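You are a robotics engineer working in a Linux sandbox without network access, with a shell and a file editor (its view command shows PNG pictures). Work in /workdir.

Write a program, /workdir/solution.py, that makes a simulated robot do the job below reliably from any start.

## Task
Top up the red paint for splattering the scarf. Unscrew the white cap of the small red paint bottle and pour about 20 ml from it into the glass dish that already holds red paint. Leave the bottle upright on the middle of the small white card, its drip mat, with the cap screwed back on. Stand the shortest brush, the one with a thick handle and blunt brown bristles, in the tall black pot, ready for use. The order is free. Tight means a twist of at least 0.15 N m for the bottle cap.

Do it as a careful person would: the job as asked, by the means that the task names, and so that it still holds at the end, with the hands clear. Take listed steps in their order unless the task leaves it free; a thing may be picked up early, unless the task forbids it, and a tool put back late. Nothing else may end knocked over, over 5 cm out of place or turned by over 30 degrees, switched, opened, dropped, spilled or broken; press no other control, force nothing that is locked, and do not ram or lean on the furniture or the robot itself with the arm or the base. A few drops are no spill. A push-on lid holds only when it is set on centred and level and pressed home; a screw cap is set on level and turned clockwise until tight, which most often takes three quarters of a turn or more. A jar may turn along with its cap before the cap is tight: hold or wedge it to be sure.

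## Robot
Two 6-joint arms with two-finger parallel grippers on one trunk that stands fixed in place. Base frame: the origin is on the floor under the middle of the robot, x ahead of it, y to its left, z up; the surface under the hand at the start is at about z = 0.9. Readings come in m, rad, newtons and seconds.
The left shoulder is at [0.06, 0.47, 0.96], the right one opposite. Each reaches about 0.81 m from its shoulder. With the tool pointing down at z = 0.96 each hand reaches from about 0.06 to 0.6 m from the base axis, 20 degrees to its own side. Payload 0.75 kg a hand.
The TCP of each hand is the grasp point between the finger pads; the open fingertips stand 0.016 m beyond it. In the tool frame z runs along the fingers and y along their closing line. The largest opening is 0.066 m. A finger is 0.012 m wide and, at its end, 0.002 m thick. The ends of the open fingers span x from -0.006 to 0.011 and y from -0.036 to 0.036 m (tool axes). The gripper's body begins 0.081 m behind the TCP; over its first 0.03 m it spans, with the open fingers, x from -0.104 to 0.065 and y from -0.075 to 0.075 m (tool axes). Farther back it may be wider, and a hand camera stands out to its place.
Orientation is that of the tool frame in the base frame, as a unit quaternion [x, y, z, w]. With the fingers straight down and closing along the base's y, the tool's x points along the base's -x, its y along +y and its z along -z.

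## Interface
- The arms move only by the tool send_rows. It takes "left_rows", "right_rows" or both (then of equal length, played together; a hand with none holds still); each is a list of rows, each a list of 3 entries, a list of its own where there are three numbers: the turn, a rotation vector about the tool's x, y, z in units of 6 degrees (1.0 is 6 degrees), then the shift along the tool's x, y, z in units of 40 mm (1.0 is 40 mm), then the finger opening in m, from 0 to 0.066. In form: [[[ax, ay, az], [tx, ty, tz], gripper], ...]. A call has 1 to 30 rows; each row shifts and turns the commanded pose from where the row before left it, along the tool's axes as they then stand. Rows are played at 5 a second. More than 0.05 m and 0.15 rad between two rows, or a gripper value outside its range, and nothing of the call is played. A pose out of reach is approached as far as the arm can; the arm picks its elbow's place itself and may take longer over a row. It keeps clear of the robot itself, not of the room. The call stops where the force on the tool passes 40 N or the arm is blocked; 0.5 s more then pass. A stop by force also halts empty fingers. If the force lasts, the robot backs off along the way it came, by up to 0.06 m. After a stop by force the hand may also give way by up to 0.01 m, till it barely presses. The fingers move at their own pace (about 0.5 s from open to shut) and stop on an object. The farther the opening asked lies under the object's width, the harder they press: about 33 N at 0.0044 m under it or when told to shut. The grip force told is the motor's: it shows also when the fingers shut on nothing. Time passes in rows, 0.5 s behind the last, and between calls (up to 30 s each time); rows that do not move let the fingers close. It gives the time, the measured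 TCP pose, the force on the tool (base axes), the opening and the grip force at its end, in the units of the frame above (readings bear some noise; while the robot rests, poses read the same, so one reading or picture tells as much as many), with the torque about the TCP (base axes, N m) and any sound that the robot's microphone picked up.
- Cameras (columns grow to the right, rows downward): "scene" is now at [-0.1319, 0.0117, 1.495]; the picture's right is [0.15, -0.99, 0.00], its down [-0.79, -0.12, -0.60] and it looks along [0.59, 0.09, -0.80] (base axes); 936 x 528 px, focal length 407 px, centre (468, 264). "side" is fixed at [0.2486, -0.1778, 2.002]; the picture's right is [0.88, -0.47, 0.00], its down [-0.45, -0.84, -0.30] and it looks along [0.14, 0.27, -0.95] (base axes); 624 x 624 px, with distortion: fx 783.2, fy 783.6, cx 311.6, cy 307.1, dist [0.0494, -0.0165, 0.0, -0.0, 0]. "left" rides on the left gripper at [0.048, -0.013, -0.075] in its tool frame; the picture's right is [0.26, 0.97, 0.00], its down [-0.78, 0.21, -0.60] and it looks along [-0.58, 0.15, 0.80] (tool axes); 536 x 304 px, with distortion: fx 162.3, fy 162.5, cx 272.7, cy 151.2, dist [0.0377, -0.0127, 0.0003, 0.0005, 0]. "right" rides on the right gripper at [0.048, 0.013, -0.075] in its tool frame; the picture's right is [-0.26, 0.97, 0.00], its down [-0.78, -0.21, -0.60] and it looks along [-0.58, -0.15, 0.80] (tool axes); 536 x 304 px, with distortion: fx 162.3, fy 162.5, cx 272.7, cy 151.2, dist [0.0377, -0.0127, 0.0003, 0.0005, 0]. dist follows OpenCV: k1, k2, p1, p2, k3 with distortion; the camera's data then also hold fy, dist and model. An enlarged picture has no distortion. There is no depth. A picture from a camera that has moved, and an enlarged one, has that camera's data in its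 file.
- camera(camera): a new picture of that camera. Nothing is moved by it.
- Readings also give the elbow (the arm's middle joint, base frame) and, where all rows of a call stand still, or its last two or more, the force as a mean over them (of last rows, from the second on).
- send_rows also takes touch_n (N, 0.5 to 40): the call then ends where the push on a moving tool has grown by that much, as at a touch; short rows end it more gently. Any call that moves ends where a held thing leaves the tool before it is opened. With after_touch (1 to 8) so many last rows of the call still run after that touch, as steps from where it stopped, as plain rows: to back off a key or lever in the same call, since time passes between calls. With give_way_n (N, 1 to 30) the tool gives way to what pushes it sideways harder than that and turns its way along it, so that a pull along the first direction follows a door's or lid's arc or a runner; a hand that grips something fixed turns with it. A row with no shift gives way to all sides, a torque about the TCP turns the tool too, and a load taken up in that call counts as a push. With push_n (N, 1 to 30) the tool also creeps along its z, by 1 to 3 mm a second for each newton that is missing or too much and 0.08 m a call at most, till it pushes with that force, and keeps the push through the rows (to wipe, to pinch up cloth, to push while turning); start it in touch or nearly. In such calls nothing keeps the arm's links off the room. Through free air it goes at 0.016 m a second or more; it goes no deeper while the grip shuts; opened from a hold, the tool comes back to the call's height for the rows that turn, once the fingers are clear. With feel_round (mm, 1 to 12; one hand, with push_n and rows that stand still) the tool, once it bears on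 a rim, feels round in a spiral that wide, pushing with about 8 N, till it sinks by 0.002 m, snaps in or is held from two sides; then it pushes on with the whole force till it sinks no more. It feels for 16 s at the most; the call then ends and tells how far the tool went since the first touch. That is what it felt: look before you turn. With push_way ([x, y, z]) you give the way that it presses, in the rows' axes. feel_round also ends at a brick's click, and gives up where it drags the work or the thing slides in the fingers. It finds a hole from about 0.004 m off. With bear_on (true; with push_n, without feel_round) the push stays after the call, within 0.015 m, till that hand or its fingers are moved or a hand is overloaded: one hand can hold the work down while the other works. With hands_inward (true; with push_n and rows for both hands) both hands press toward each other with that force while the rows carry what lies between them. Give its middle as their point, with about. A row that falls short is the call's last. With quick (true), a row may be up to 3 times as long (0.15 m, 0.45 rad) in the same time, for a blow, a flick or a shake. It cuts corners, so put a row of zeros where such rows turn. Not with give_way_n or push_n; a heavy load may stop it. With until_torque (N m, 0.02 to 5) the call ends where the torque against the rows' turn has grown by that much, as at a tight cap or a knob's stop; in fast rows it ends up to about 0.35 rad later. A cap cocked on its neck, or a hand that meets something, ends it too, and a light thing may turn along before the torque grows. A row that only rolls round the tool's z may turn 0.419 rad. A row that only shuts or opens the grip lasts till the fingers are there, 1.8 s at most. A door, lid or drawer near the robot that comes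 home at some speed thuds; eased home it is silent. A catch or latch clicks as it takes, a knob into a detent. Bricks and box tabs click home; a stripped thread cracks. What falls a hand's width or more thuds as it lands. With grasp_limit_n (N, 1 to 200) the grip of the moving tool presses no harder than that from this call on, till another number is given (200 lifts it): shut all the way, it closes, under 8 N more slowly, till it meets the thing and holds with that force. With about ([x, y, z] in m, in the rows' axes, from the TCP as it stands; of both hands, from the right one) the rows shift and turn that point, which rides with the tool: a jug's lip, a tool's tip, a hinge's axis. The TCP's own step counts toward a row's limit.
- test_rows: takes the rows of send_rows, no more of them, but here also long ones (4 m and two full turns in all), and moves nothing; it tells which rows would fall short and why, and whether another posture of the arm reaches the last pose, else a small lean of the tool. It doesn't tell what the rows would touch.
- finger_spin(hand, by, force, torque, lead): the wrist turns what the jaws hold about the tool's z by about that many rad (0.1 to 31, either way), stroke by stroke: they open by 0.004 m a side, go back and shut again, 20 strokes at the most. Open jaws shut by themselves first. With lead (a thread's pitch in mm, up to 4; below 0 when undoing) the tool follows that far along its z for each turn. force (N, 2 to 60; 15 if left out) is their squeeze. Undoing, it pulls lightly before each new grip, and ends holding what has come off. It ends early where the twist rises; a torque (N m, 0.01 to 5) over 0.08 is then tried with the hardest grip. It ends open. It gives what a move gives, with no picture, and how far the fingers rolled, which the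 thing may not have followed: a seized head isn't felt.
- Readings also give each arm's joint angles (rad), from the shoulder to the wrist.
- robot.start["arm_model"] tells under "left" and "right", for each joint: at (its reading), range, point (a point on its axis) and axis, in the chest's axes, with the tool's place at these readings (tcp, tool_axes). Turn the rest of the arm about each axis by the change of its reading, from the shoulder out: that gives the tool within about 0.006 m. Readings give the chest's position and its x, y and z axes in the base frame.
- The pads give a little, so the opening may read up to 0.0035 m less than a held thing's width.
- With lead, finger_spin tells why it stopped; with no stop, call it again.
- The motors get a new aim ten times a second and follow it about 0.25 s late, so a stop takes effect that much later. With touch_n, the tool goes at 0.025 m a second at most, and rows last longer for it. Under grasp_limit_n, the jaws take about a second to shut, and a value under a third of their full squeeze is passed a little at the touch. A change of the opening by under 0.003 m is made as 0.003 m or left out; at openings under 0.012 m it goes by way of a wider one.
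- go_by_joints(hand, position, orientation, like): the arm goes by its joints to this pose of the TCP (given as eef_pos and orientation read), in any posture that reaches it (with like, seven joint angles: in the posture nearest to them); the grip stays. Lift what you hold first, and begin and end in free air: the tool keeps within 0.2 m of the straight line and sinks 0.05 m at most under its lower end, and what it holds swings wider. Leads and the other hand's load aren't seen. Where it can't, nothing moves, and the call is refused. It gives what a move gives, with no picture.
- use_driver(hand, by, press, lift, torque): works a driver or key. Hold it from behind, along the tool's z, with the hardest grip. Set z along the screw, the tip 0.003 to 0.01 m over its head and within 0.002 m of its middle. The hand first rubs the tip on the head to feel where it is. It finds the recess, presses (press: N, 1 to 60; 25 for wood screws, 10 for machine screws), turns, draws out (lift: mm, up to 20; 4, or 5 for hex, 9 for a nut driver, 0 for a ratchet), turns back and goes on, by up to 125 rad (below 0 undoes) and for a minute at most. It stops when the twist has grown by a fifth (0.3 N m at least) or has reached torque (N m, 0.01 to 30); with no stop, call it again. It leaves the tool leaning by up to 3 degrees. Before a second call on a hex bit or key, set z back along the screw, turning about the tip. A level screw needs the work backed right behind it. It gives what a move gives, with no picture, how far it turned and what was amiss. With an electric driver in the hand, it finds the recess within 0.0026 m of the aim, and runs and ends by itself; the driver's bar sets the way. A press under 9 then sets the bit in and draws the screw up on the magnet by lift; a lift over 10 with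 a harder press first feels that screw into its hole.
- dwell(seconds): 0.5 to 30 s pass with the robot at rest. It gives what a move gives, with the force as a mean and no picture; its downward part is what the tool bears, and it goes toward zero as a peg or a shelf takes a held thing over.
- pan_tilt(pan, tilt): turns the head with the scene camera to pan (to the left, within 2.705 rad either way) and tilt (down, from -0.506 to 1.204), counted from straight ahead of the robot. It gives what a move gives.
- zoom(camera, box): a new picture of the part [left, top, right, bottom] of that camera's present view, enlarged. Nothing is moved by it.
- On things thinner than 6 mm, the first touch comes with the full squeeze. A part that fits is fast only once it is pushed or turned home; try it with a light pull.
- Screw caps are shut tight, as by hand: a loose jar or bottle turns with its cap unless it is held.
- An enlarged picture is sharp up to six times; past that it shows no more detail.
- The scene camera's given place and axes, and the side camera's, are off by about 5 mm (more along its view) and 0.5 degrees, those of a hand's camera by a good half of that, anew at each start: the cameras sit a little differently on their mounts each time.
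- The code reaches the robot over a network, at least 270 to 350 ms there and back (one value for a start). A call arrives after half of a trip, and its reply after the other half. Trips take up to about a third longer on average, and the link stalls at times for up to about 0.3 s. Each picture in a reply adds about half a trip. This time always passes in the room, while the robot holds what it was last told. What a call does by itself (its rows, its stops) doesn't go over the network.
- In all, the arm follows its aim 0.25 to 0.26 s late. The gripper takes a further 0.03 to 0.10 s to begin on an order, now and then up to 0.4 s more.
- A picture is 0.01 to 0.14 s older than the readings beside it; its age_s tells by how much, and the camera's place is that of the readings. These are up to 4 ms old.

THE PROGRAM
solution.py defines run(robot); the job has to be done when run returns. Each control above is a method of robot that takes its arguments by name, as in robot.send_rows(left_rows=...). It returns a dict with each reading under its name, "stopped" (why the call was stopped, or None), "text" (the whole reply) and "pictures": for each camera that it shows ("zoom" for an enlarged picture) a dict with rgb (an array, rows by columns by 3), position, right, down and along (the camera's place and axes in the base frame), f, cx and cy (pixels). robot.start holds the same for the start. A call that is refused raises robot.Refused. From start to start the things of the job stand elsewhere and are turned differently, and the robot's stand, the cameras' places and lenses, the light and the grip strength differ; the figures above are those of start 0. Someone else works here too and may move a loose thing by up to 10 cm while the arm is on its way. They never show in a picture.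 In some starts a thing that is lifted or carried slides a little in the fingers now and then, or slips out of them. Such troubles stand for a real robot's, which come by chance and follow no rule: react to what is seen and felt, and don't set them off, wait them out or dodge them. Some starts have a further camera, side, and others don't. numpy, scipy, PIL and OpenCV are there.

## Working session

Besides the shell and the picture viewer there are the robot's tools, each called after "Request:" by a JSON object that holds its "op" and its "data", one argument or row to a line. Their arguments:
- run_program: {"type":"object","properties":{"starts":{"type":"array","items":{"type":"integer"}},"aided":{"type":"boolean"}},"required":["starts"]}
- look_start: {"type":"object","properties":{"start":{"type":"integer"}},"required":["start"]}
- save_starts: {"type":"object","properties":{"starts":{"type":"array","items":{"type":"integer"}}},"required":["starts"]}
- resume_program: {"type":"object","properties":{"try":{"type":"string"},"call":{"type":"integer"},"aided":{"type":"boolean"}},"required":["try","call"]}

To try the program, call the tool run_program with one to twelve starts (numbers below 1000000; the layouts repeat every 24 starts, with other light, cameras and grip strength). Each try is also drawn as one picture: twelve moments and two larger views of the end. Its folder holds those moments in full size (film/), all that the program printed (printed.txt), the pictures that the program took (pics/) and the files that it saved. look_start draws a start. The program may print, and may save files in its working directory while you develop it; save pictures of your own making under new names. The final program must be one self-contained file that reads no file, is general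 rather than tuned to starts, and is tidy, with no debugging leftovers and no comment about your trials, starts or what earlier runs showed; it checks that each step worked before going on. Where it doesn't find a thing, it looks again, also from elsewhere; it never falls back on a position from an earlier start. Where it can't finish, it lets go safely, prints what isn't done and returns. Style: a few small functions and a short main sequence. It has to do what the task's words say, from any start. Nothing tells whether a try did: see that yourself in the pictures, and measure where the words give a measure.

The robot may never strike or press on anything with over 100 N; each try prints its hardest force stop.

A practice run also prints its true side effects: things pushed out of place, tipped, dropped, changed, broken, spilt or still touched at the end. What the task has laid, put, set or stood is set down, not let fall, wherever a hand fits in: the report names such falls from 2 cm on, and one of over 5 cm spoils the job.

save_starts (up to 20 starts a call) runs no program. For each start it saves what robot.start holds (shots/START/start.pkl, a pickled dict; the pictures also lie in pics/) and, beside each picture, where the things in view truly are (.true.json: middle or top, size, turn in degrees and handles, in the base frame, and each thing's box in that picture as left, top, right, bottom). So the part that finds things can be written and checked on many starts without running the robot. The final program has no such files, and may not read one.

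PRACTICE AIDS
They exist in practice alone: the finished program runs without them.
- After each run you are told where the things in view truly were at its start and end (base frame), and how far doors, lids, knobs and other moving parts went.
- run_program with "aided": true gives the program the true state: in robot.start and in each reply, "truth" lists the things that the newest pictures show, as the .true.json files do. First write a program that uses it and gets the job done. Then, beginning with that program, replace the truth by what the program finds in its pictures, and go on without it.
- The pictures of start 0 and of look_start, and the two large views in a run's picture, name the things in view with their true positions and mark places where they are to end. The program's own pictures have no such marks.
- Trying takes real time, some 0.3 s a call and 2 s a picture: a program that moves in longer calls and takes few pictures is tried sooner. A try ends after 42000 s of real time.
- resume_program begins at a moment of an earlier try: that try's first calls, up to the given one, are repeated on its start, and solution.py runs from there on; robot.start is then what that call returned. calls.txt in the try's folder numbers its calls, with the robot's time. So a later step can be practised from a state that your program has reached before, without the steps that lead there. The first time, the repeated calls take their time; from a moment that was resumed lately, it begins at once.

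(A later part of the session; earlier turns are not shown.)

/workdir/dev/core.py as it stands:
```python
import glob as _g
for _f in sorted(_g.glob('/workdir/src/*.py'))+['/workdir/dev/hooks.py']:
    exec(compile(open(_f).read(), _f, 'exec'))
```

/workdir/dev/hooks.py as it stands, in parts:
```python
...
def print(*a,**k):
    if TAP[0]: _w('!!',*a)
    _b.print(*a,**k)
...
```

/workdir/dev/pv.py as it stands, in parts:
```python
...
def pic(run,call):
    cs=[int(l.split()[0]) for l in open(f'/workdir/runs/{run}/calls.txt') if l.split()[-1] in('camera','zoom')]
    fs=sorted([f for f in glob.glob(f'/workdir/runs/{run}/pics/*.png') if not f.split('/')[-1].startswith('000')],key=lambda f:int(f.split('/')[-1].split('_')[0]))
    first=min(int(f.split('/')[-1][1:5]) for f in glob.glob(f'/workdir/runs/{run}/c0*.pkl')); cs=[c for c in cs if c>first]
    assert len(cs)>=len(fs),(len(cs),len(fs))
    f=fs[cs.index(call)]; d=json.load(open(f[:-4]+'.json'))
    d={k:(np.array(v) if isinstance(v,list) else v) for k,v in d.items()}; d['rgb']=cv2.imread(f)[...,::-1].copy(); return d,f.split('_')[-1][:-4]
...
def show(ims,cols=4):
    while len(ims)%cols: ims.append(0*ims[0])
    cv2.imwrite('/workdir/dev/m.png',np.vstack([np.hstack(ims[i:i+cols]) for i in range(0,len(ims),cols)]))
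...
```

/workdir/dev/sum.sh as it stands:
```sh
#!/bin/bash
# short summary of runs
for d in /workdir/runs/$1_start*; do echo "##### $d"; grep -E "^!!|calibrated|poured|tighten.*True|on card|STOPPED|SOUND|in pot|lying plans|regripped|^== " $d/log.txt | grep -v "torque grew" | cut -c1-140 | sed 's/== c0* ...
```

```bash
cd /workdir; dev/sum.sh 042 | cut -c1-900; awk '/c0.*stand_brush/,/open_bottle/' runs/042_start42/log.txt | grep -v "search \(table\|card\|pot\|dish\|bottle\)" | cut -c1-220 | head -70
```

```text
##### /workdir/runs/042_start42
<prepare@>;[79] calibrated 0.8605 [0.0116 0.09555 0.09658 0.1671];<stand_brush@79>;[82] in pot [ 4.6  8.6 18.6 21.2 22.  22.7];[92] lying plans brush 0.01598 0.0261;[173] send_rows STOPPED: stopped in row 10 (right hand): the held thing left the tool; the commanded pose is now the measured one;!! stand_brush: the right arm was stopped (stopped in row 10 (right hand): the held thing left the tool; the commanded pose is now the measu;<stand_brush@180>;[183] in pot [ 4.7  8.7 18.4 21.4 22.7 23.6];[192] lying plans brush 0.02671 0;[210] send_rows STOPPED: stopped in row 1 (right hand): the held thing left the tool; the commanded pose is now the measured one;[210] SOUND heard thud, thud, thud;!! stand_brush: the right hand holds nothing;<stand_brush@220>;[223] in pot [ 4.5  8.7 18.3 21.1 22.3 23.4];[241] lying plans brush 0 0;!! stand_brush: there is no room to take the brush;<stand_brush@243
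##### /workdir/runs/042_start43
<prepare@>;[87] calibrated 0.8604 [0.02343 0.004392 0.02179 0.04562];<stand_brush@87>;[90] in pot [ 5.8 12.5 20.6 22.3 23.6 24.4];[103] lying plans brush 0.01459 0.01384;[151] in pot [  8.5  23.5  82.3 128.4 147.2 153.6];<open_bottle@151>;<pour@283>;[296] p 0;[305] p 0.1347;[314] p 1.812;[323] p 11.44;[332] p 18.11;<close_bottle@332>;[358] regripped 0.0287;[445] tighten 8.995 0.2519 True;<free_hands@453>;<place_bottle@461>;[474] on card 153.4;[533] on card 0.3312;!! The job is done.;
##### /workdir/runs/042_start44
<prepare@>;[84] calibrated 0.8653 [0.02794 0.08252 0.3345 0.1344];<stand_brush@84>;[87] in pot [ 4.9  6.7 14.9 16.1 16.5 16.7];[97] lying plans brush 0.02631 0;[120] send_rows STOPPED: stopped in row 6 (right hand): the held thing left the tool; the commanded pose is now the measured one;!! stand_brush: the right arm was stopped (stopped in row 6 (right hand): the held thing left the tool; the commanded pose is now the measur;<stand_brush@126>;[129] in pot [ 4.9  6.6 14.8 16.3 16.6 16.8];[139] lying plans brush 0.02634 0;[184] in pot [  9.4  15.7  27.4  48.1  76.8 112.3];<open_bottle@184>;<pour@309>;[323] p 0;[332] p -0.005046;[341] p 0.03677;[350] p 3.582;[373] send_rows STOPPED: stopped in row 1 (left hand): the force on the tool passed its limit at 40 N (the readings are from after the stop);[378] regripped 0.0287;[386] p 3.464;[395] p 12;[404] p 18.55;<close_bottle@404>;[429] regripp
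##### /workdir/runs/042_start45
<prepare@>;[87] calibrated 0.811 [0.156 0.4037 0.2534 0.1069];<stand_brush@87>;[90] in pot [ 3.5  8.6 13.1 14.  14.4 14.8];[107] lying plans brush 0.0134 0.01321;!! stand_brush: the brush is not where it was;<stand_brush@123>;[126] in pot [ 3.7  8.4 13.1 14.1 14.7 15.2];[139] lying plans brush 0.0134 0.01326;[189] in pot [ 7.1 12.9 38.9 76.2 88.5 94.7];<open_bottle@189>;<pour@317>;[331] p 0;[340] p 0.1351;[349] p 0.1048;[358] p 6.324;[367] p 15.41;[376] p 19.74;<close_bottle@376>;[403] regripped 0.0281;[463] tighten 4.74 0.5157 True;<free_hands@471>;<place_bottle@480>;[492] on card 145.1;[554] on card 1.447;!! The job is done.;
##### /workdir/runs/042_start46
<prepare@>;[80] calibrated 0.8819 [0.07098 0.1343 0.05469 0.1391];<stand_brush@80>;[83] in pot [ 3.6  6.8 14.9 17.  17.7 18. ];[93] lying plans brush 0.02616 0;[139] in pot [  8.5  14.8  35.8  67.   77.6 100.2];<open_bottle@139>;[178] send_rows STOPPED: stopped in row 9 (right hand): the held thing left the tool; the commanded pose is now the measured one;[178] SOUND heard thud;!! open_bottle: the right arm was stopped (stopped in row 9 (right hand): the held thing left the tool; the commanded pose is now the measur;<open_bottle@185>;[200] lying plans bottle 0 0.004552;!! open_bottle: the left hand missed the bottle;<open_bottle@298>;[309] lying plans bottle 0.01581 0.02607;<pour@481>;[494] p 0;[503] p 0.0574;[512] p 0.0148;[521] p 10.03;[530] p 17.86;[539] p 20.79;<close_bottle@539>;[571] regripped 0.0294;[640] tighten 4.74 0.4448 True;<free_hands@648>;<place_bottle@657>;[665] on card 1
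##### /workdir/runs/042_start47
<prepare@>;[91] calibrated 0.8659 [0.07779 0.1892 0.1914 0.2048];<stand_brush@91>;[94] in pot [ 5.2  8.3 18.7 20.7 21.8 22.6];[109] lying plans brush 0.02617 0;[154] in pot [ 13.3  23.1  48.3  66.1 108.7 119.9];<open_bottle@154>;<pour@271>;[284] p 0;[293] p -0.01667;[302] p 0.003238;[311] p 5.259;[320] p 12.91;[329] p 17.29;[338] p 19.78;<close_bottle@338>;[362] regripped 0.0288;[420] tighten 4.733 0.6667 True;<free_hands@428>;<place_bottle@436>;[444] on card 153.9;[501] on card 2.81;!! The job is done.;
##### /workdir/runs/042_start48
<prepare@>;[79] calibrated 0.8698 [0.0571 0.03963 0.5697 0.201];<stand_brush@79>;[82] in pot [ 5.2 10.  19.8 21.9 22.8 23.6];[89] lying plans brush 0.01507 0.02601;[198] in pot [ 11.   23.1  43.3  78.9 127.2 146.2];<open_bottle@198>;<pour@307>;[322] p 0;[354] regripped 0.0281;[362] p 0.06292;[371] p 0.03549;[380] p -0.01448;[389] p 5.296;[398] p 15.4;[407] p 20.09;<close_bottle@407>;[438] regripped 0.0281;[508] tighten 4.844 0.6978 True;<free_hands@516>;<place_bottle@525>;[531] on card 307.7;[585] on card 3.866;!! The job is done.;
##### /workdir/runs/042_start49
<prepare@>;[85] calibrated 0.8726 [0.0803 0.08749 0.2219 0.1453];<stand_brush@85>;[88] in pot [ 4.   6.  14.4 17.2 18.7 19.8];[97] lying plans brush 0 0.02619;[198] in pot [ 13.   23.7  57.8  73.4  95.5 111.8];<open_bottle@198>;<pour@313>;[326] p 0;[335] p -0.1591;[344] p -0.1276;[353] p 3.646;[362] p 13.56;[371] p 18.59;<close_bottle@371>;[396] regripped 0.0289;[461] tighten 4.736 0.4306 True;<free_hands@469>;<place_bottle@477>;[487] on card 151.4;[540] on card 1.722;!! The job is done.;
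##### /workdir/runs/042_start50
<prepare@>;[78] calibrated 0.8645 [0.04821 0.02342 0.08472 0.171];<stand_brush@78>;[81] in pot [ 6.5 10.4 20.3 23.4 24.  24.8];[93] lying plans brush 0.02508 0;[121] send_rows STOPPED: stopped in row 9 (right hand): the held thing left the tool; the commanded pose is now the measured one;!! stand_brush: the right arm was stopped (stopped in row 9 (right hand): the held thing left the tool; the commanded pose is now the measur;<stand_brush@128>;[131] in pot [ 6.6 10.4 20.9 23.8 24.7 25.5];[143] lying plans brush 0 0.01822;[255] in pot [ 15.5  32.7  57.2  90.6 126.9 144.9];<open_bottle@255>;<pour@372>;[386] p 0;[395] p -0.1041;[404] p -0.08197;[413] p 8.348;[422] p 17.88;[431] p 20.19;<close_bottle@431>;[462] regripped 0.0293;[525] tighten 4.754 0.3736 True;<free_hands@533>;<place_bottle@541>;[549] on card 150.9;[610] on card 2.02;!! The job is done.;
##### /workdir/runs/042_start51
<prepare@>;[74] calibrated 0.8941 [0.0167 0.1497 0.1297 0.1595];<stand_brush@74>;[77] in pot [ 3.6  8.7 16.9 18.6 19.6 20.2];[84] lying plans brush 0.004363 0.02573;!! stand_brush: the brush is not where it was;<stand_brush@104>;[107] in pot [ 3.8  8.7 17.  18.6 19.2 19.9];[115] lying plans brush 0 0.02527;[215] in pot [ 12.9  23.8  51.9  84.2 112.4 132.7];<open_bottle@215>;<pour@323>;[337] p 0;[346] p -0.06542;[355] p -0.03432;[364] p 8.504;[373] p 17.15;[382] p 20.52;<close_bottle@382>;[411] regripped 0.0292;[462] tighten 4.756 0.4908 True;<free_hands@470>;<place_bottle@478>;[485] on card 213.2;[538] on card 0.959;!! The job is done.;
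##### /workdir/runs/042_start52
<prepare@>;[78] calibrated 0.8122 [0.05233 0.115 0.4164 0.1784];<stand_brush@78>;[81] in pot [ 4.4  9.6 18.1 20.1 21.1 21.5];[88] lying plans brush 0.01802 0.02628;[189] in pot [  8.   19.8  57.8  87.9  96.2 122.6];<open_bottle@189>;<pour@305>;[321] p 0;[330] p 0.00321;[339] p -0.00335;[348] p 4.591;[357] p 13.67;[366] p 18.84;<close_bottle@366>;[393] regripped 0.0294;[450] tighten 4.84 0.2723 True;<free_hands@458>;<place_bottle@466>;[473] on card 227;[525] on card 0.434;!! The job is done.;
##### /workdir/runs/042_start53
<prepare@>;[89] calibrated 0.8264 [0.05582 0.1147 0.2826 0.08479];<stand_brush@89>;[92] in pot [ 5.   9.2 15.9 17.1 17.8 18.3];[104] lying plans brush 0.02256 0;[155] in pot [10.9 22.6 35.5 56.3 71.2 84.4];<open_bottle@155>;<pour@276>;[289] p 0;[298] p -0.1053;[307] p -0.1607;[316] p 3.663;[325] p 12.75;[334] p 18.35;<close_bottle@334>;[359] regripped 0.0286;[428] tighten 4.75 0.2494 True;<free_hands@436>;<place_bottle@444>;[455] on card 158.9;[511] on card 1.527;!! The job is done.;
== c0079_stand_brush call 79 t 170.3
[82] in pot [ 4.6  8.6 18.6 21.2 22.  22.7]
[92] search brush 0.9543 [ 0.306 -0.052]
[92] lying plans brush 0.01598 0.0261
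[97] look brush [[[-0.633 -0.433] 0.7483]]
[102] line left [0.3 1.4 1.1]
[104] look brush [[[-0.042 -0.094] 0.7832]]
[110] line left [-0.174  0.696 -0.7  ]
[111] grasp brush left 0.0127 31.7
[113] line left [ 0.3  0.7 -6.5]
[116] held brush [ -1.3   0.1   1.8  -0.2 -17.4  -0.4] 0.8571 [true [-31.5  -0.   23.7] 2]
[120] held brush [ 0.8  0.3 -1.6 -3.8 28.2 -9.4] 0.8467 [true [-30.9  -0.5  22.9] 2]
[122] line left [2.6 0.2 0.9]
[135] sink left 9.635 [ 0.18  -0.335 -0.091] n=11 (-0.9 -0.5 11.4) (-1.1 -0.2 9.6) (-0.8 0.0 9.4) (0.7 -0.6 5.6) (0.4 -0.5 4.1) (-0.1 0.5 1.4) (0.1 0.6 0.7)
[138] line left [-2.1  1.2 -5.4]
[147] search brush 0.8657 [ 0.324 -0.048]
[152] look brush [[[ 0.388 -0.683] 0.7791]]
[155] line right [ 0.6  0.5 -2.6]
[157] look brush [[[ 0.13  -0.002] 0.8095]]
[165] line right [ 0.2 -1.  -0.5]
[166] grasp brush right 0.0133 31.9
[169] line right [-0.601 -0.554  1.   ]
[172] held brush [  1.2  -1.3  -1.8   2.  -41.6  -3.1] 0.8427 [true [47.  -0.2 19.7] 2]
[173] send_rows STOPPED: stopped in row 10 (right hand): the held thing left the tool; the commanded pose is now the measured one
!! stand_brush: the right arm was stopped (stopped in row 10 (right hand): the held thing left the tool; the commanded pose is now the measured one)
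[177] line right [ 1.8  0.3 -4.2]
== c0180_stand_brush call 180 t 362.0
[183] in pot [ 4.7  8.7 18.4 21.4 22.7 23.6]
[192] search brush 0.8758 [ 0.278 -0.   ]
[192] lying plans brush 0.02671 0
[197] look brush [[[ 0.2 -1.2] 0.8636]]
[199] line right [-1.1  0.6 -1.6]
[201] look brush [[[0.628 0.124] 0.8214]]
[206] line right [ 0.801 -0.796 -0.06 ]
[207] grasp brush right 0.0131 32.4
[210] send_rows STOPPED: stopped in row 1 (right hand): the held thing left the tool; the commanded pose is now the measured one
[210] SOUND heard thud, thud, thud
[210] line right [-0.4  0.6  2. ]
!! stand_brush: the right hand holds nothing
[217] line right [-0.4 -0.6  1.4]
== c0220_stand_brush call 220 t 434.0
[223] in pot [ 4.5  8.7 18.3 21.1 22.3 23.4]
[230] search brush 0.33 None
[239] search brush 0.3757 [ 0.568 -0.013]
[241] lying plans brush 0 0
!! stand_brush: there is no room to take the brush
== c0243_stand_brush call 243 t 463.0
[246] in pot [ 4.5  8.4 18.2 20.8 22.  23. ]
[257] search brush 0.433 [ 0.564 -0.011]
[257] lying plans brush 0 0
!! stand_brush: there is no room to take the brush
== c0259_stand_brush call 259 t 483.3
[262] in pot [ 4.5  8.5 18.1 20.8 22.1 23. ]
[274] search brush 0.4505 [ 0.565 -0.011]
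[274] lying plans brush 0 0
!! stand_brush: there is no room to take the brush
== c0276_open_bottle call 276 t 505.1
```

```bash
cd /workdir; awk '/c0.*open_bottle/,/free_hands/' runs/042_start44/log.txt | grep -v "search \(table\|card\|pot\|dish\|bottle\)\|line " | cut -c1-250 | head -120
```

```text
== c0184_open_bottle call 184 t 357.3
[197] look bottle [[[-0.528  0.06 ] 0.8571]]
[204] look bottle [[[ 0.1  -0.18] 0.7125]]
[214] grasp bottle right 0.0288 26.2
[219] held bottle [ 0.4 -0.4 -0.2  4.4  5.  -6.3] 0.8442 [true [37.9 -1.4 26.2] 1]
[224] held bottle [ 0.4  0.5 -0.7  3.8 11.1 -5.6] 0.8279 [true [40.4 -0.1 25.9] 1]
[240] sink right 10.84 [ 0.52  -0.822  0.79 ] n=11 (0.2 0.1 14.0) (-0.4 0.5 11.2) (-0.3 0.6 8.7) (0.3 0.0 6.4) (0.1 -0.2 3.5) (0.5 0.1 3.0) (1.0 0.5 2.8)
[262] look bottle [[[ 0.  -2.1] 0.6735] [[-0.009 -0.027] 0.91]]
[270] look bottle [[[0.    0.328] 0.701] [[-0.   2.1] 0.89]]
[278] grasp bottle left 0.029 26.2
[283] look bottle [[[0.013 0.635] 0.9091]]
[289] look bottle [[[ 0.006 -0.191] 0.8182]]
[296] grasp bottle right 0.0288 26.1
[300] pull 0.007564 14.49
[309] pair [0.7264 0.8425] [ 1.9  1.1 34.5] [-0.017 -0.009  1.   ] [-0.015 -0.021  1.   ] 0.9
== c0309_pour call 309 t 573.7
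[320] pour plan 0.01134 0.03296 [ 0. 70.]
[323] level 0.8837 [[16.9 13.91] [27.9 8.561]]
[323] poured 0
[325] base 0.1497 -3.167 0 0.028 [true [17.5  0.2 -3.5] 3]
[328] dish below 48 0.8584
[330] tilt 76 [ -3.   -3.6  -1.4   8.7  -2.  -10. ] [[0.446 0.017 0.965] -11 76]
[332] level 0.907 [[16.9 13.96] [27.9 8.445]]
[332] poured -0.005046
[334] base 0.1497 -3.167 0 0.028 [true [17.3  0.7 -2.9] 3]
[337] dish below 47 0.8516
[339] tilt 82 [-1.1 -1.4 -1.1  3.3  6.2 -3.5] [[0.445 0.017 0.967] -14 82]
[341] level 0.907 [[16.9 13.79] [27.9 8.471]]
[341] poured 0.03677
[343] base 0.1497 -4.31 0 0.0276 [true [18.  -0.2 -4.9] 6]
[346] dish below 47 0.8585
[348] tilt 88 [-2.1 -0.7 -0.4 -0.8 -0.6 -5.6] [[0.444 0.016 0.973] -13 86]
[350] level 0.907 [[18.1 14.25] [27.8 8.469]]
[350] poured 3.582
[352] base 0.1497 -6.024 0 0.027 [true [20.5  0.4 -7.1] 8]
[356] base 0.1497 -6.31 0 0.0269 [true [20.2  1.2 -7.7] 8]
[373] send_rows STOPPED: stopped in row 1 (left hand): the force on the tool passed its limit at 40 N (the readings are from after the stop); the commanded pose is now the measured one
[373] sink left 8.997 [ 0.7 -1.1  0.1] n=7 (-1.6 -0.0 24.0) (-1.6 -0.0 23.8) (-1.5 0.1 23.6) (-1.1 0.0 22.9) (0.3 1.0 15.7) (0.3 0.9 15.7) (0.1 0.6 15.6)
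[375] regrip [-2.2 -2.2] [-0.5 -1.4] 0.7347 [[0.33 -0.062 0.947] 3 0]
[378] regripped 0.0287
[383] pour plan 0.01133 0.03295 [ 0. 70.]
[386] level 0.8605 [[18 14.21] [27.8 8.398]]
[386] poured 3.464
[388] base 0.9996 0.02854 0.963 0.0287 [true [-4.3  0.1 -0.9] 2]
[391] dish below 48 0.8751
[393] tilt 91 [-2.2  0.5 -0.9 -4.6  3.6  0.1] [[0.452 0.042 0.974] -21 91]
[395] level 0.8372 [[20.8 14.63] [27.8 8.252]]
[395] poured 12
[397] base 0.4998 -0.2714 0.9597 0.0286 [true [-4.5  0.1 -1.7] 1]
[400] dish below 48 0.8713
[402] tilt 94 [-1.6 -0.1 -1.8  0.3  2.2 -7.1] [[0.452 0.042 0.976] -22 95]
[404] level 0.8372 [[22.9 14.66] [27.8 8.324]]
[404] poured 18.55
== c0404_close_bottle call 404 t 767.3
[408] base 0.4998 -0.2714 0.95 0.0286 [true [-5.   0.4 -1.7] 1]
[422] sink left 10.66 [-1.  -1.3 -0.3] n=10 (-0.1 0.4 10.7) (0.2 0.1 9.3) (0.1 -0.1 8.2) (-0.0 0.0 6.4) (-0.1 0.2 6.4) (0.1 -0.0 6.4) (0.2 -0.4 6.4)
[424] regrip [-0.8 -1.2] [ 0.3 -1.9] 0.7875 [[0.331 -0.062 0.947] 3 0]
[429] regripped 0.0287
[432] held cap [  1.4  -0.4  -1.7   1.9 -29.2   0. ] 0.9176 [true [1.9 1.  6.2] 1]
[448] pair [0.7402 0.8618] [ 0.8 -3.6 42.9] [-0.006  0.009  1.   ] [-0.028 -0.018  0.999] 0.9044
[456] pair [0.6967 0.8544] [-0.1 -0.1 33.4] [-0.014  0.002  1.   ] [0.001 0.003 1.   ] 0.905
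[462] sink right 0 [-0.061 -0.251  0.072] n=5 (0.2 0.2 5.1) (0.2 0.3 4.8) (-0.4 -0.2 3.0) (-0.0 0.2 1.2) (-0.2 -0.3 -0.2)
[467] pair [0.649 0.8797] [-0.6 -0.4 23.6] [-0.017  0.004  1.   ] [0.001 0.01  1.   ] 0.9053
[475] sink right 0.4574 [ 0.018 -0.01   0.116] n=7 (-0.4 0.0 9.7) (-0.3 0.4 7.8) (-0.5 -0.2 3.8) (-0.2 -0.1 3.4) (0.2 -0.1 2.0) (0.4 -0.1 0.9) (0.6 -0.0 -1.0)
[480] pair [0.6225 0.8553] [ 0.5 -0.3  9.6] [-0.014  0.004  1.   ] [-0.    0.01  1.  ] 0.9055
[486] sink right 1.315 [ 0.25  -0.071 -0.039] n=5 (0.2 -0.7 5.1) (-0.1 -0.3 3.5) (0.1 -0.1 1.2) (0.1 0.3 0.2) (-0.0 0.4 -0.1)
[491] pair [0.5876 0.7871] [-0.9  0.1  3.6] [-0.007  0.012  1.   ] [-0.007  0.008  1.   ] 0.9029
[492] tighten 3 0.05931 False
[493] send_rows STOPPED: stopped in row 20 (right hand): the torque grew by the amount asked; the commanded pose is now the measured one
[494] tighten 4.833 0.641 True
[499] pair [0.6573 0.7449] [-0.2 -0.   9.5] [0.001 0.004 1.   ] [ 0.021 -0.008  1.   ] 0.8973
!! close_bottle: the cap went on crooked
== c0506_close_bottle call 506 t 918.0
[509] regrip [-6.8 -2.6] [-5.6 -2.5] 0.9492 [[0.325 -0.063 0.947] -9 0]
[515] regripped 0.0288
[520] look bottle [[[-0.8  1.7] 0.9079]]
[526] look bottle [[[ 0.194 -0.345] 0.8289]]
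[532] grasp bottle right 0.0293 26
[537] pull 0.0004471 12.76
[544] pair [0.7453 0.8219] [-1.2 -0.6 38.9] [-0.008 -0.002  1.   ] [-0.01  -0.023  1.   ] 0.9005
[552] regrip [ 0.6 -2.5] [-4.6 -3.1] 0.8205 [[0.326 -0.063 0.947] -9 0]
[557] regripped 0.0288
[560] held cap [  1.   -0.2  -0.9   2.4 -11.4  -0.1] 0.9438 [true [1.9 0.8 8.4] 0]
[573] pair [0.7523 0.8846] [-0.1 -2.8 41.9] [-0.012 -0.015  1.   ] [-0.006 -0.014  1.   ] 0.8999
[585] pair [0.7248 0.8766] [ 0.4  0.3 34.2] [-0.006 -0.009  1.   ] [-0.006 -0.008  1.   ] 0.9001
[592] sink right 0 [-0.013 -0.477 -0.029] n=6 (0.1 0.7 5.8) (1.1 -0.2 5.5) (0.2 -0.3 3.0) (0.2 -0.4 3.0) (0.4 0.3 2.0) (-0.0 -0.5 -1.6)
[597] pair [0.7039 0.8397] [-0.2 -1.1 23. ] [-0.021 -0.01   1.   ] [-0.001  0.005  1.   ] 0.9
[605] sink right 0 [0.303 0.289 0.016] n=7 (-1.6 -1.5 8.3) (0.4 0.4 5.6) (0.2 0.3 5.0) (0.3 0.3 3.2) (0.2 -0.0 1.3) (0.5 0.5 1.2) (0.2 0.0 -1.7)
[610] pair [0.6827 0.8462] [-0.1 -0.   9.2] [-0.011 -0.009  1.   ] [-0.001 -0.004  1.   ] 0.8998
[617] sink right 2.885 [0.298 0.287 0.186] n=6 (-1.1 -1.1 4.9) (-0.8 -0.6 3.2) (-0.1 0.1 3.0) (0.2 0.3 2.7) (0.3 0.6 0.0) (0.2 0.5 -0.0)
[622] pair [0.6 0.8701] [0.1 0.2 2.3] [-0.017 -0.007  1.   ] [-0.017 -0.006  1.   ] 0.899
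[623] tighten 2.993 0.07326 False
[624] send_rows STOPPED: stopped in row 20 (right hand): the torque grew by the amount asked; the commanded pose is now the measured one
[625] tighten 4.763 0.3149 True
[630] pair [0.5793 0.8125] [-0.59  -0.137  0.324] [0.021 0.019 1.   ] [ 0.007 -0.004  1.   ] 0.8988
== c0633_free_hands call 633 t 1113.7
```

View /workdir/runs/042_start44/film.png

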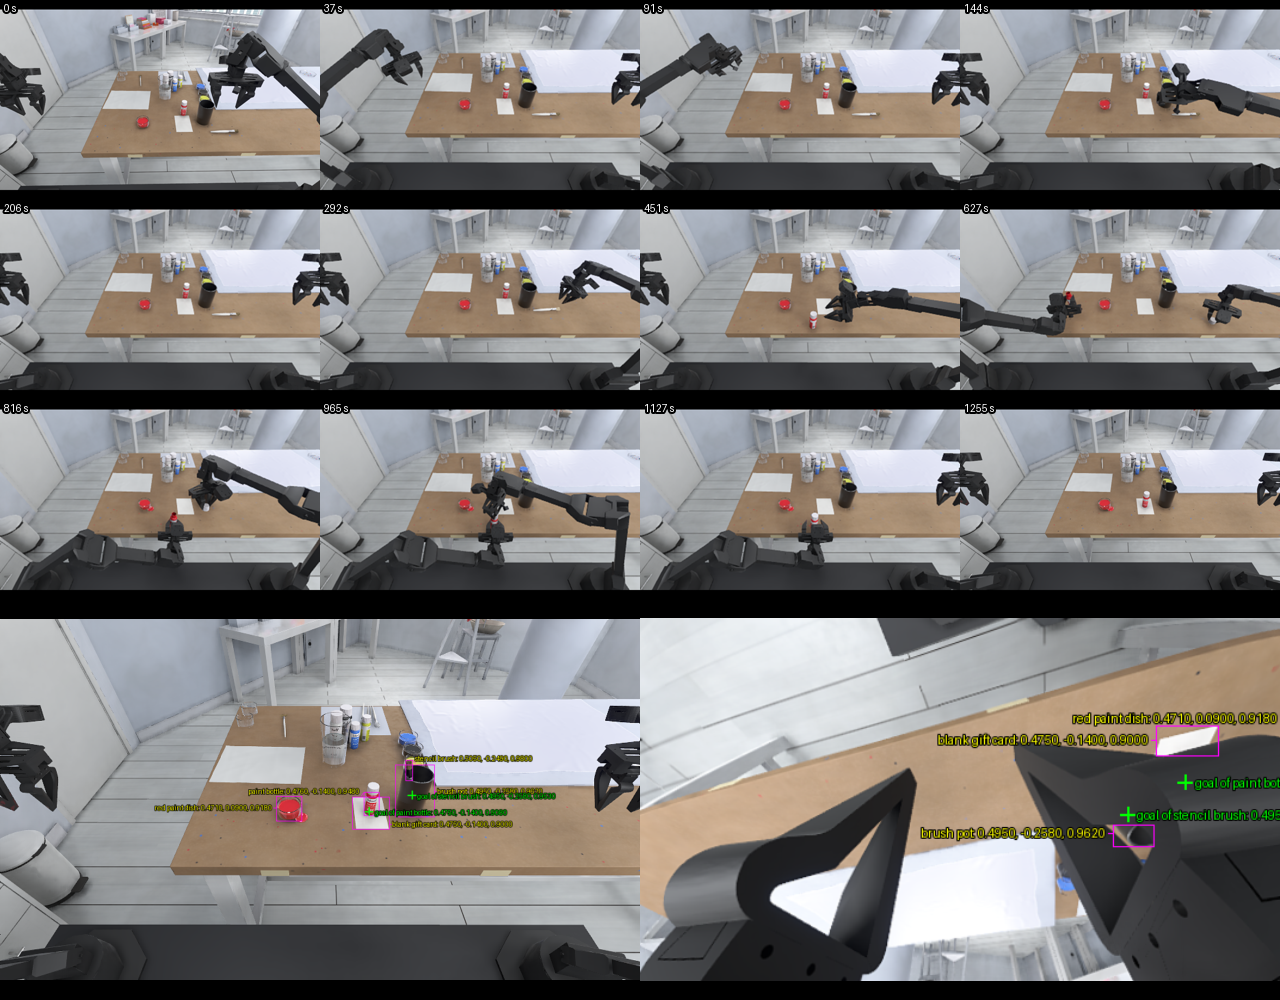

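```bash
cd /workdir/dev; cat > t40.py <<'E'
from pv import *
ims=[]
for run,c in (('042_start44',325),('042_start44',356),('042_start44',388),('042_start48',324),('042_start42',197),('042_start42',201)):
    try: d,h=pic(run,c)
    except Exception as e: print(run,c,e); continue
    ims.append(cv2.putText(cv2.resize(d['rgb'][...,::-1].copy(),(536,304)),f'{run} {c}',(5,20),0,.6,(0,255,255),2))
for run,c in (('042_start44',321),('042_start42',192),('042_start42',184)):
    try: d,h=pic(run,c)
    except Exception as e: print(run,c,e); continue
    ims.append(cv2.putText(cv2.resize(d['rgb'][...,::-1].copy(),(536,304)),f'{run} {c}',(5,20),0,.6,(0,255,255),2))
show(ims,3)
E
python t40.py; grep -h "base" ../runs/04[02]_start*/log.txt | awk '{print $3,$4,$5,$6,$8,$9,$10,$11,$12,$13}' | sort -k3 -n | head -30; sed -n 200,216p ../runs/042_start42/calls.txt; ls ../runs/042_start42/film
```

```text
042_start44 321 321 is not in list
0.1497 -3.167 0 0.028 [17.3 0.7 -2.9] 3]  
0.1497 -3.167 0 0.028 [17.5 0.2 -3.5] 3]  
0.1497 -4.31 0 0.0276 [18. -0.2 -4.9] 6]  
0.1497 -6.024 0 0.027 [20.5 0.4 -7.1] 8]  
0.1497 -6.31 0 0.0269 [20.2 1.2 -7.7] 8]  
-1.221 -0.5079 0.6991 0.029 [-8.7 3.7 -4. ] 1] 
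-1.478 -0.9071 0.8408 0.029 [-8.4 -0.2 -0.9] 1]  
-0.5834 0.2129 0.9094 0.029 [-6.3 -0.3 -4.6] 1]  
-1.72 -0.5231 0.9129 0.029 [-5.3 2.6 -2.8] 1]  
-1.72 -0.5231 0.9143 0.029 [-4.7 2.9 -2.8] 1]  
-2.477 -0.9355 0.9147 0.029 [-9.4 0.4 -0.2] 0]  
-1.978 -0.9213 0.9152 0.029 [-9.1 -0.1 -0.2] 1]  
-1.72 -0.5231 0.9177 0.029 [-5.8 3.2 -2.6] 1]  
-2.22 -0.5382 0.9204 0.029 [-4.9 2.3 -2.8] 1]  
-2.477 -0.9355 0.9208 0.029 [-9. 0.6 -0. ] 1] 
-5.947 -1.459 0.9212 0.0287 [-12.8 1.9 -3.3] 1]  
-5.947 -1.459 0.9221 0.0287 [-12.1 1.9 -2.7] 1]  
-2.477 -0.9355 0.9232 0.029 [-9.2 -0.1 0.5] 1]  
-1.72 0.04836 0.9233 0.0292 [-4.8 2.6 -1.9] 1]  
-0.9619 -1.418 0.9245 0.0285 [-8.9 1.5 -2.3] 2]  
-2.477 -0.9355 0.9248 0.029 [-9.4 0.8 0.6] 2]  
-0.4622 -1.4 0.9249 0.0285 [-8.6 2. -2.3] 2]  
-6.447 -1.476 0.9287 0.0287 [-8.8 0.5 -2.7] 1]  
-0.4622 -1.4 0.9288 0.0285 [-8.1 2.4 -2.3] 2]  
-0.9619 -1.418 0.9297 0.0285 [-8.8 2.2 -2.2] 2]  
-3.159 0.2317 0.93 0.0282 [-9. 0.6 2.3] 1]  
-0.9619 -1.418 0.9303 0.0285 [-8.9 1.9 -1.6] 2]  
-1.977 -5.173 0.9312 0.0268 [-6.4 -1.2 -8.8] 4]  
-6.447 -1.476 0.9313 0.0287 [-12.9 2. -2.4] 1]  
0.3327 -2.254 0.9314 0.0284 [-6.6 3.2 -5.8] 2]  
200 397.4 s dwell
201 397.7 s camera
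202 400.3 s send_rows
203 401.5 s send_rows
204 402.6 s send_rows
205 403.6 s send_rows
206 404.7 s send_rows
207 406.1 s send_rows
208 407.7 s send_rows
209 408.8 s send_rows
210 410.0 s send_rows
211 411.3 s dwell
212 411.6 s camera
213 412.2 s zoom
214 413.7 s dwell
215 415.2 s send_rows
216 418.2 s send_rows
00_0s.png
01_37s.png
02_74s.png
03_132s.png
04_198s.png
05_286s.png
06_357s.png
07_482s.png
08_664s.png
09_862s.png
10_959s.png
11_1086s.png
```

View /workdir/dev/m.png

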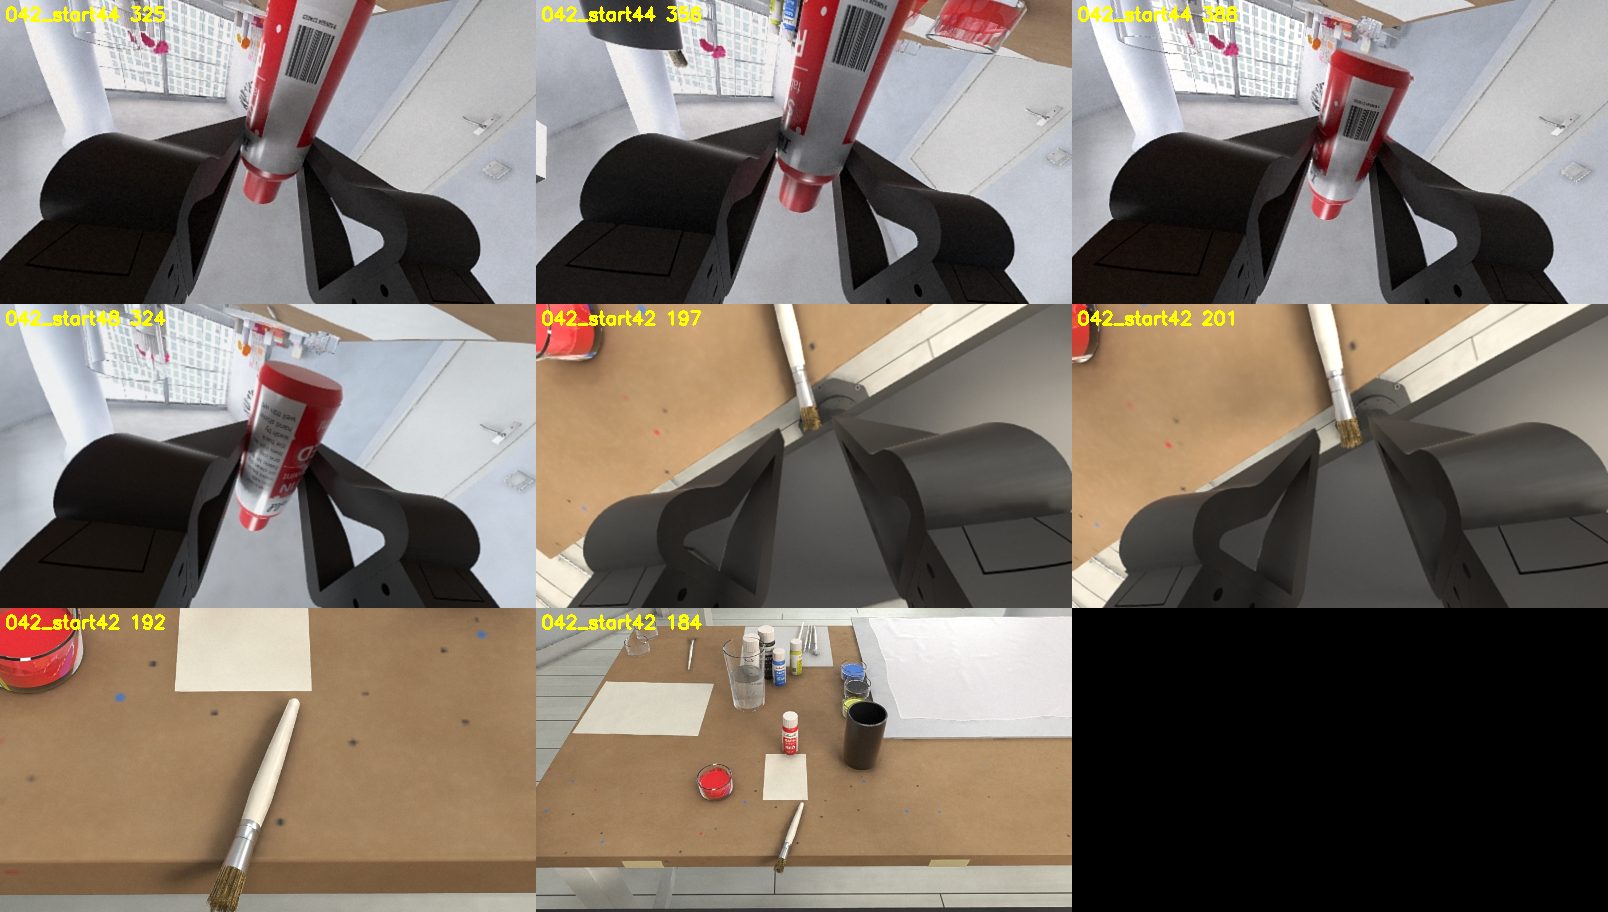

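```bash
cd /workdir; grep -h -B1 -A1 "base" runs/040_start{34,41}/log.txt runs/042_start48/log.txt | grep base | head -22; for s in 45 51; do grep -B4 -A1 "^!! stand" runs/042_start$s/log.txt | cut -c1-200; done; awk '/c0139_open/,/c0481/' runs/042_start46/log.txt | grep -v "search \(table\|card\|pot\|dish\)\|line " | cut -c1-200; grep -h "tighten" runs/042_start{43,52,53}/log.txt; python - <<'E'
import cv2,glob,numpy as np
fs=[glob.glob(f'/workdir/runs/042_start44/fit_{c:04d}*')[-1] for c in (491,499,630)]
ims=[cv2.putText(cv2.resize(cv2.imread(f),None,fx=1.4,fy=1.4),f[-16:-4],(5,20),0,.6,(0,255,255),2) for f in fs]
cv2.imwrite('/workdir/dev/m.png',np.vstack(ims))
E
```

```text
[289] base 14.15 -0.4798 0.9529 0.0288 [true [3.9 1.6 0.9] 2]
[293] base 14.15 -0.4798 0.9624 0.0288 [true [4.3 1.3 0.1] 1]
[327] base 1.499 0.04486 0.9618 0.029 [true [-5.6  1.7  1.5] 2]
[336] base 1.999 0.05982 0.9592 0.029 [true [-5.   1.7  1.4] 0]
[351] base 1.499 0.04486 0.9667 0.029 [true [-5.8  1.5  0.7] 1]
[366] base 1.999 0.05982 0.9658 0.029 [true [-4.9  1.5  1.1] 1]
[381] base 1.999 0.05982 0.9665 0.029 [true [-4.9  1.7  0.5] 1]
[396] base 1.499 0.04486 0.9643 0.029 [true [-5.5  1.5  0.6] 1]
[406] base 1.499 0.04486 0.952 0.029 [true [-6.   1.1  0.3] 0]
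[343] base -0.4998 -3.032 0.9727 0.0277 [true [-6.4 -1.8 -6.8] 3]
[358] base 2.999 -5.511 0.9795 0.0268 [true [ -2.7  -1.9 -11.9] 4]
[362] base 7.497 -5.392 0.9874 0.0268 [true [  0.9  -0.4 -15.4] 3]
[398] base -2.999 -0.6554 0.9639 0.0291 [true [-9.1 -2.  -4.6] 2]
[413] base -1.999 -1.77 0.9583 0.0287 [true [-8.1 -2.4 -5.2] 1]
[428] base -0.9995 -2.314 0.9647 0.0285 [true [-8.4 -2.4 -7.4] 4]
[437] base -6.939e-15 -2.857 0.9878 0.0283 [true [-8.7 -2.2 -7.4] 7]
[452] base 0.4998 -2.843 0.9758 0.0283 [true [-8.4 -2.2 -9.1] 10]
[463] base 0.4998 -2.843 0.9634 0.0283 [true [ -7.8  -0.6 -11.5] 12]
[324] base -1.977 -5.173 0.9312 0.0268 [true [-6.4 -1.2 -8.8] 4]
[332] base 2.52 -5.027 0.9569 0.0268 [true [-4.1 -0.4 -9.3] 3]
[364] base 0.9994 0.03323 0.9627 0.0281 [true [-5.9 -0.6 -2.5] 2]
[373] base 1.499 0.04985 0.9555 0.0281 [true [-5.3 -0.8 -3. ] 1]
[107] lying plans brush 0.0134 0.01321
[112] look brush [[[-0.86  -0.407] 0.7667]]
[117] line right [-0.816  0.367  0.456]
[119] look brush [[[11.6  5.6] 0.6354]]
!! stand_brush: the brush is not where it was
== c0123_stand_brush call 123 t 251.3
[84] lying plans brush 0.004363 0.02573
[89] look brush [[[-0.358 -0.005] 0.8394]]
[98] line right [-0.3  0.5 -2. ]
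[100] look brush [[[ 0.7 -7.9] 0.0438]]
!! stand_brush: the brush is not where it was
== c0104_stand_brush call 104 t 234.2
== c0139_open_bottle call 139 t 285.1
[148] search bottle 0.8946 [ 0.556 -0.097]
[153] look bottle [[[-3.1 -0.2] 0.9302]]
[164] look bottle [[[-0.782  0.193] 0.8072]]
[172] grasp bottle right 0.029 27.6
[177] held bottle [ -3.2  -0.2  -2.2   2.2 -30.9  -3.1] 0.6212 [true [50.4 -3.9 35. ] 0]
[178] send_rows STOPPED: stopped in row 9 (right hand): the held thing left the tool; the commanded pose is now the measured one
[178] SOUND heard thud
!! open_bottle: the right arm was stopped (stopped in row 9 (right hand): the held thing left the tool; the commanded pose is now the measured one)
== c0185_open_bottle call 185 t 363.2
[200] search fallen bottle 0.4447 [ 0.6   -0.063]
[200] lying plans bottle 0 0.004552
[206] look bottle [[[-0.7 -1.6] 0.4889]]
[214] look bottle [[[-3.6 -0.1] 0.4615]]
[222] grasp bottle right 0.029 28.4
[228] held fallen bottle [ 1.2 -1.1  3.4  2.9 -0.1  0.9] 0.6818 [true [ 28.9  -1.1 -16.5] 91]
[232] held fallen bottle [ 0.4 -0.3 -0.1 -0.4  1.1 -0.9] 0.7586 [true [ 28.5  -1.3 -15.3] 89]
[249] sink right 10.13 [-0.425 -0.841 -0.282] n=12 (0.2 -0.1 12.1) (-0.3 -0.9 9.8) (-0.2 0.3 5.6) (0.1 0.7 3.5) (0.1 0.2 1.5) (0.1 0.4 0.3) (0.2 0.5 -0.2)
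[263] search fallen bottle 0.5249 [0.39  0.003]
[268] look bottle [[[ 7.7 -0.3] 0.8229]]
[275] look bottle [[[2.7 0.7] 0.7263]]
[283] grasp bottle left 0 22.1
[290] grasp bottle left 0 19.9
!! open_bottle: the left hand missed the bottle
== c0298_open_bottle call 298 t 544.6
[309] search fallen bottle 0.5058 [ 0.386 -0.007]
[309] lying plans bottle 0.01581 0.02607
[314] look bottle [[[-2.4  1.9] 0.7551]]
[323] look bottle [[[-2.4  0.1] 0.7143]]
[329] grasp bottle right 0.0314 28.3
[334] held fallen bottle [-4.9 -0.3  4.8  0.5  4.5 -0.1] 0.7875 [true [-28.4  -2.   23.3] 91]
[339] held fallen bottle [ 0.4  0.3 -0.7 -1.  11.  -1.4] 0.7988 [true [-32.7   3.8  24.2] 91]
[354] sink right 8.247 [ 1.9  0.2 -0.4] n=11 (-0.5 0.1 12.0) (-0.9 -0.6 10.1) (0.5 -0.4 6.8) (0.3 -0.2 6.0) (0.3 -0.0 3.7) (0.0 0.0 1.3) (0.4 0.7 -0.5)
[373] search fallen bottle 0.5897 [0.372 0.002]
[378] look bottle [[[ 5.4 -1.2] 0.7708]]
[385] look bottle [[[ 2.7 -0.1] 0.6702]]
[391] grasp bottle left 0.0294 28.4
[396] held fallen bottle [ -6.3   0.8   9.   -4.  -28.4  -5.4] 0.9328 [true [-39.9  -2.2  32.8] 90]
[401] held bottle [ 0.1 -0.5 -0.1  2.2  7.6  2.6] 0.9048 [true [-40.2   2.   30.7] 0]
[416] sink left 12.35 [-0.31  -0.088 -0.187] n=8 (-0.7 0.2 14.3) (-0.3 -0.8 14.9) (0.3 0.2 13.2) (0.2 0.0 11.6) (0.1 0.4 9.8) (0.3 0.0 9.7) (0.3 -0.3 9.1)
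[432] search bottle 0.6678 [ 0.333 -0.08 ]
[440] look bottle [[[-0.  -1.2] 0.4388] [[ 0.02  -0.015] 0.86]]
[445] look bottle [[[ 0.    -0.262] 0.4388] [[0.  1.2] 0.87]]
[451] grasp bottle left 0.0294 28
[456] look bottle [[[0.2 3.1] 0.9041]]
[462] look bottle [[[0.112 0.036] 0.7945]]
[468] grasp bottle right 0.029 27.6
[474] pull -1.097 12.82
[481] pair [0.6919 0.8201] [-0.1 -0.7 34.6] [0.007 0.025 1.   ] [-0.012 -0.011  1.   ] 0.9034
== c0481_pour call 481 t 844.9
[431] tighten 2.997 0.05343 False
[432] tighten 5.309 0.08262 False
[443] tighten 8.299 0.07863 False
[445] tighten 8.995 0.2519 True
[448] tighten 2.993 0.04744 False
[450] tighten 4.84 0.2723 True
[426] tighten 2.989 0.03856 False
[428] tighten 4.75 0.2494 True
```

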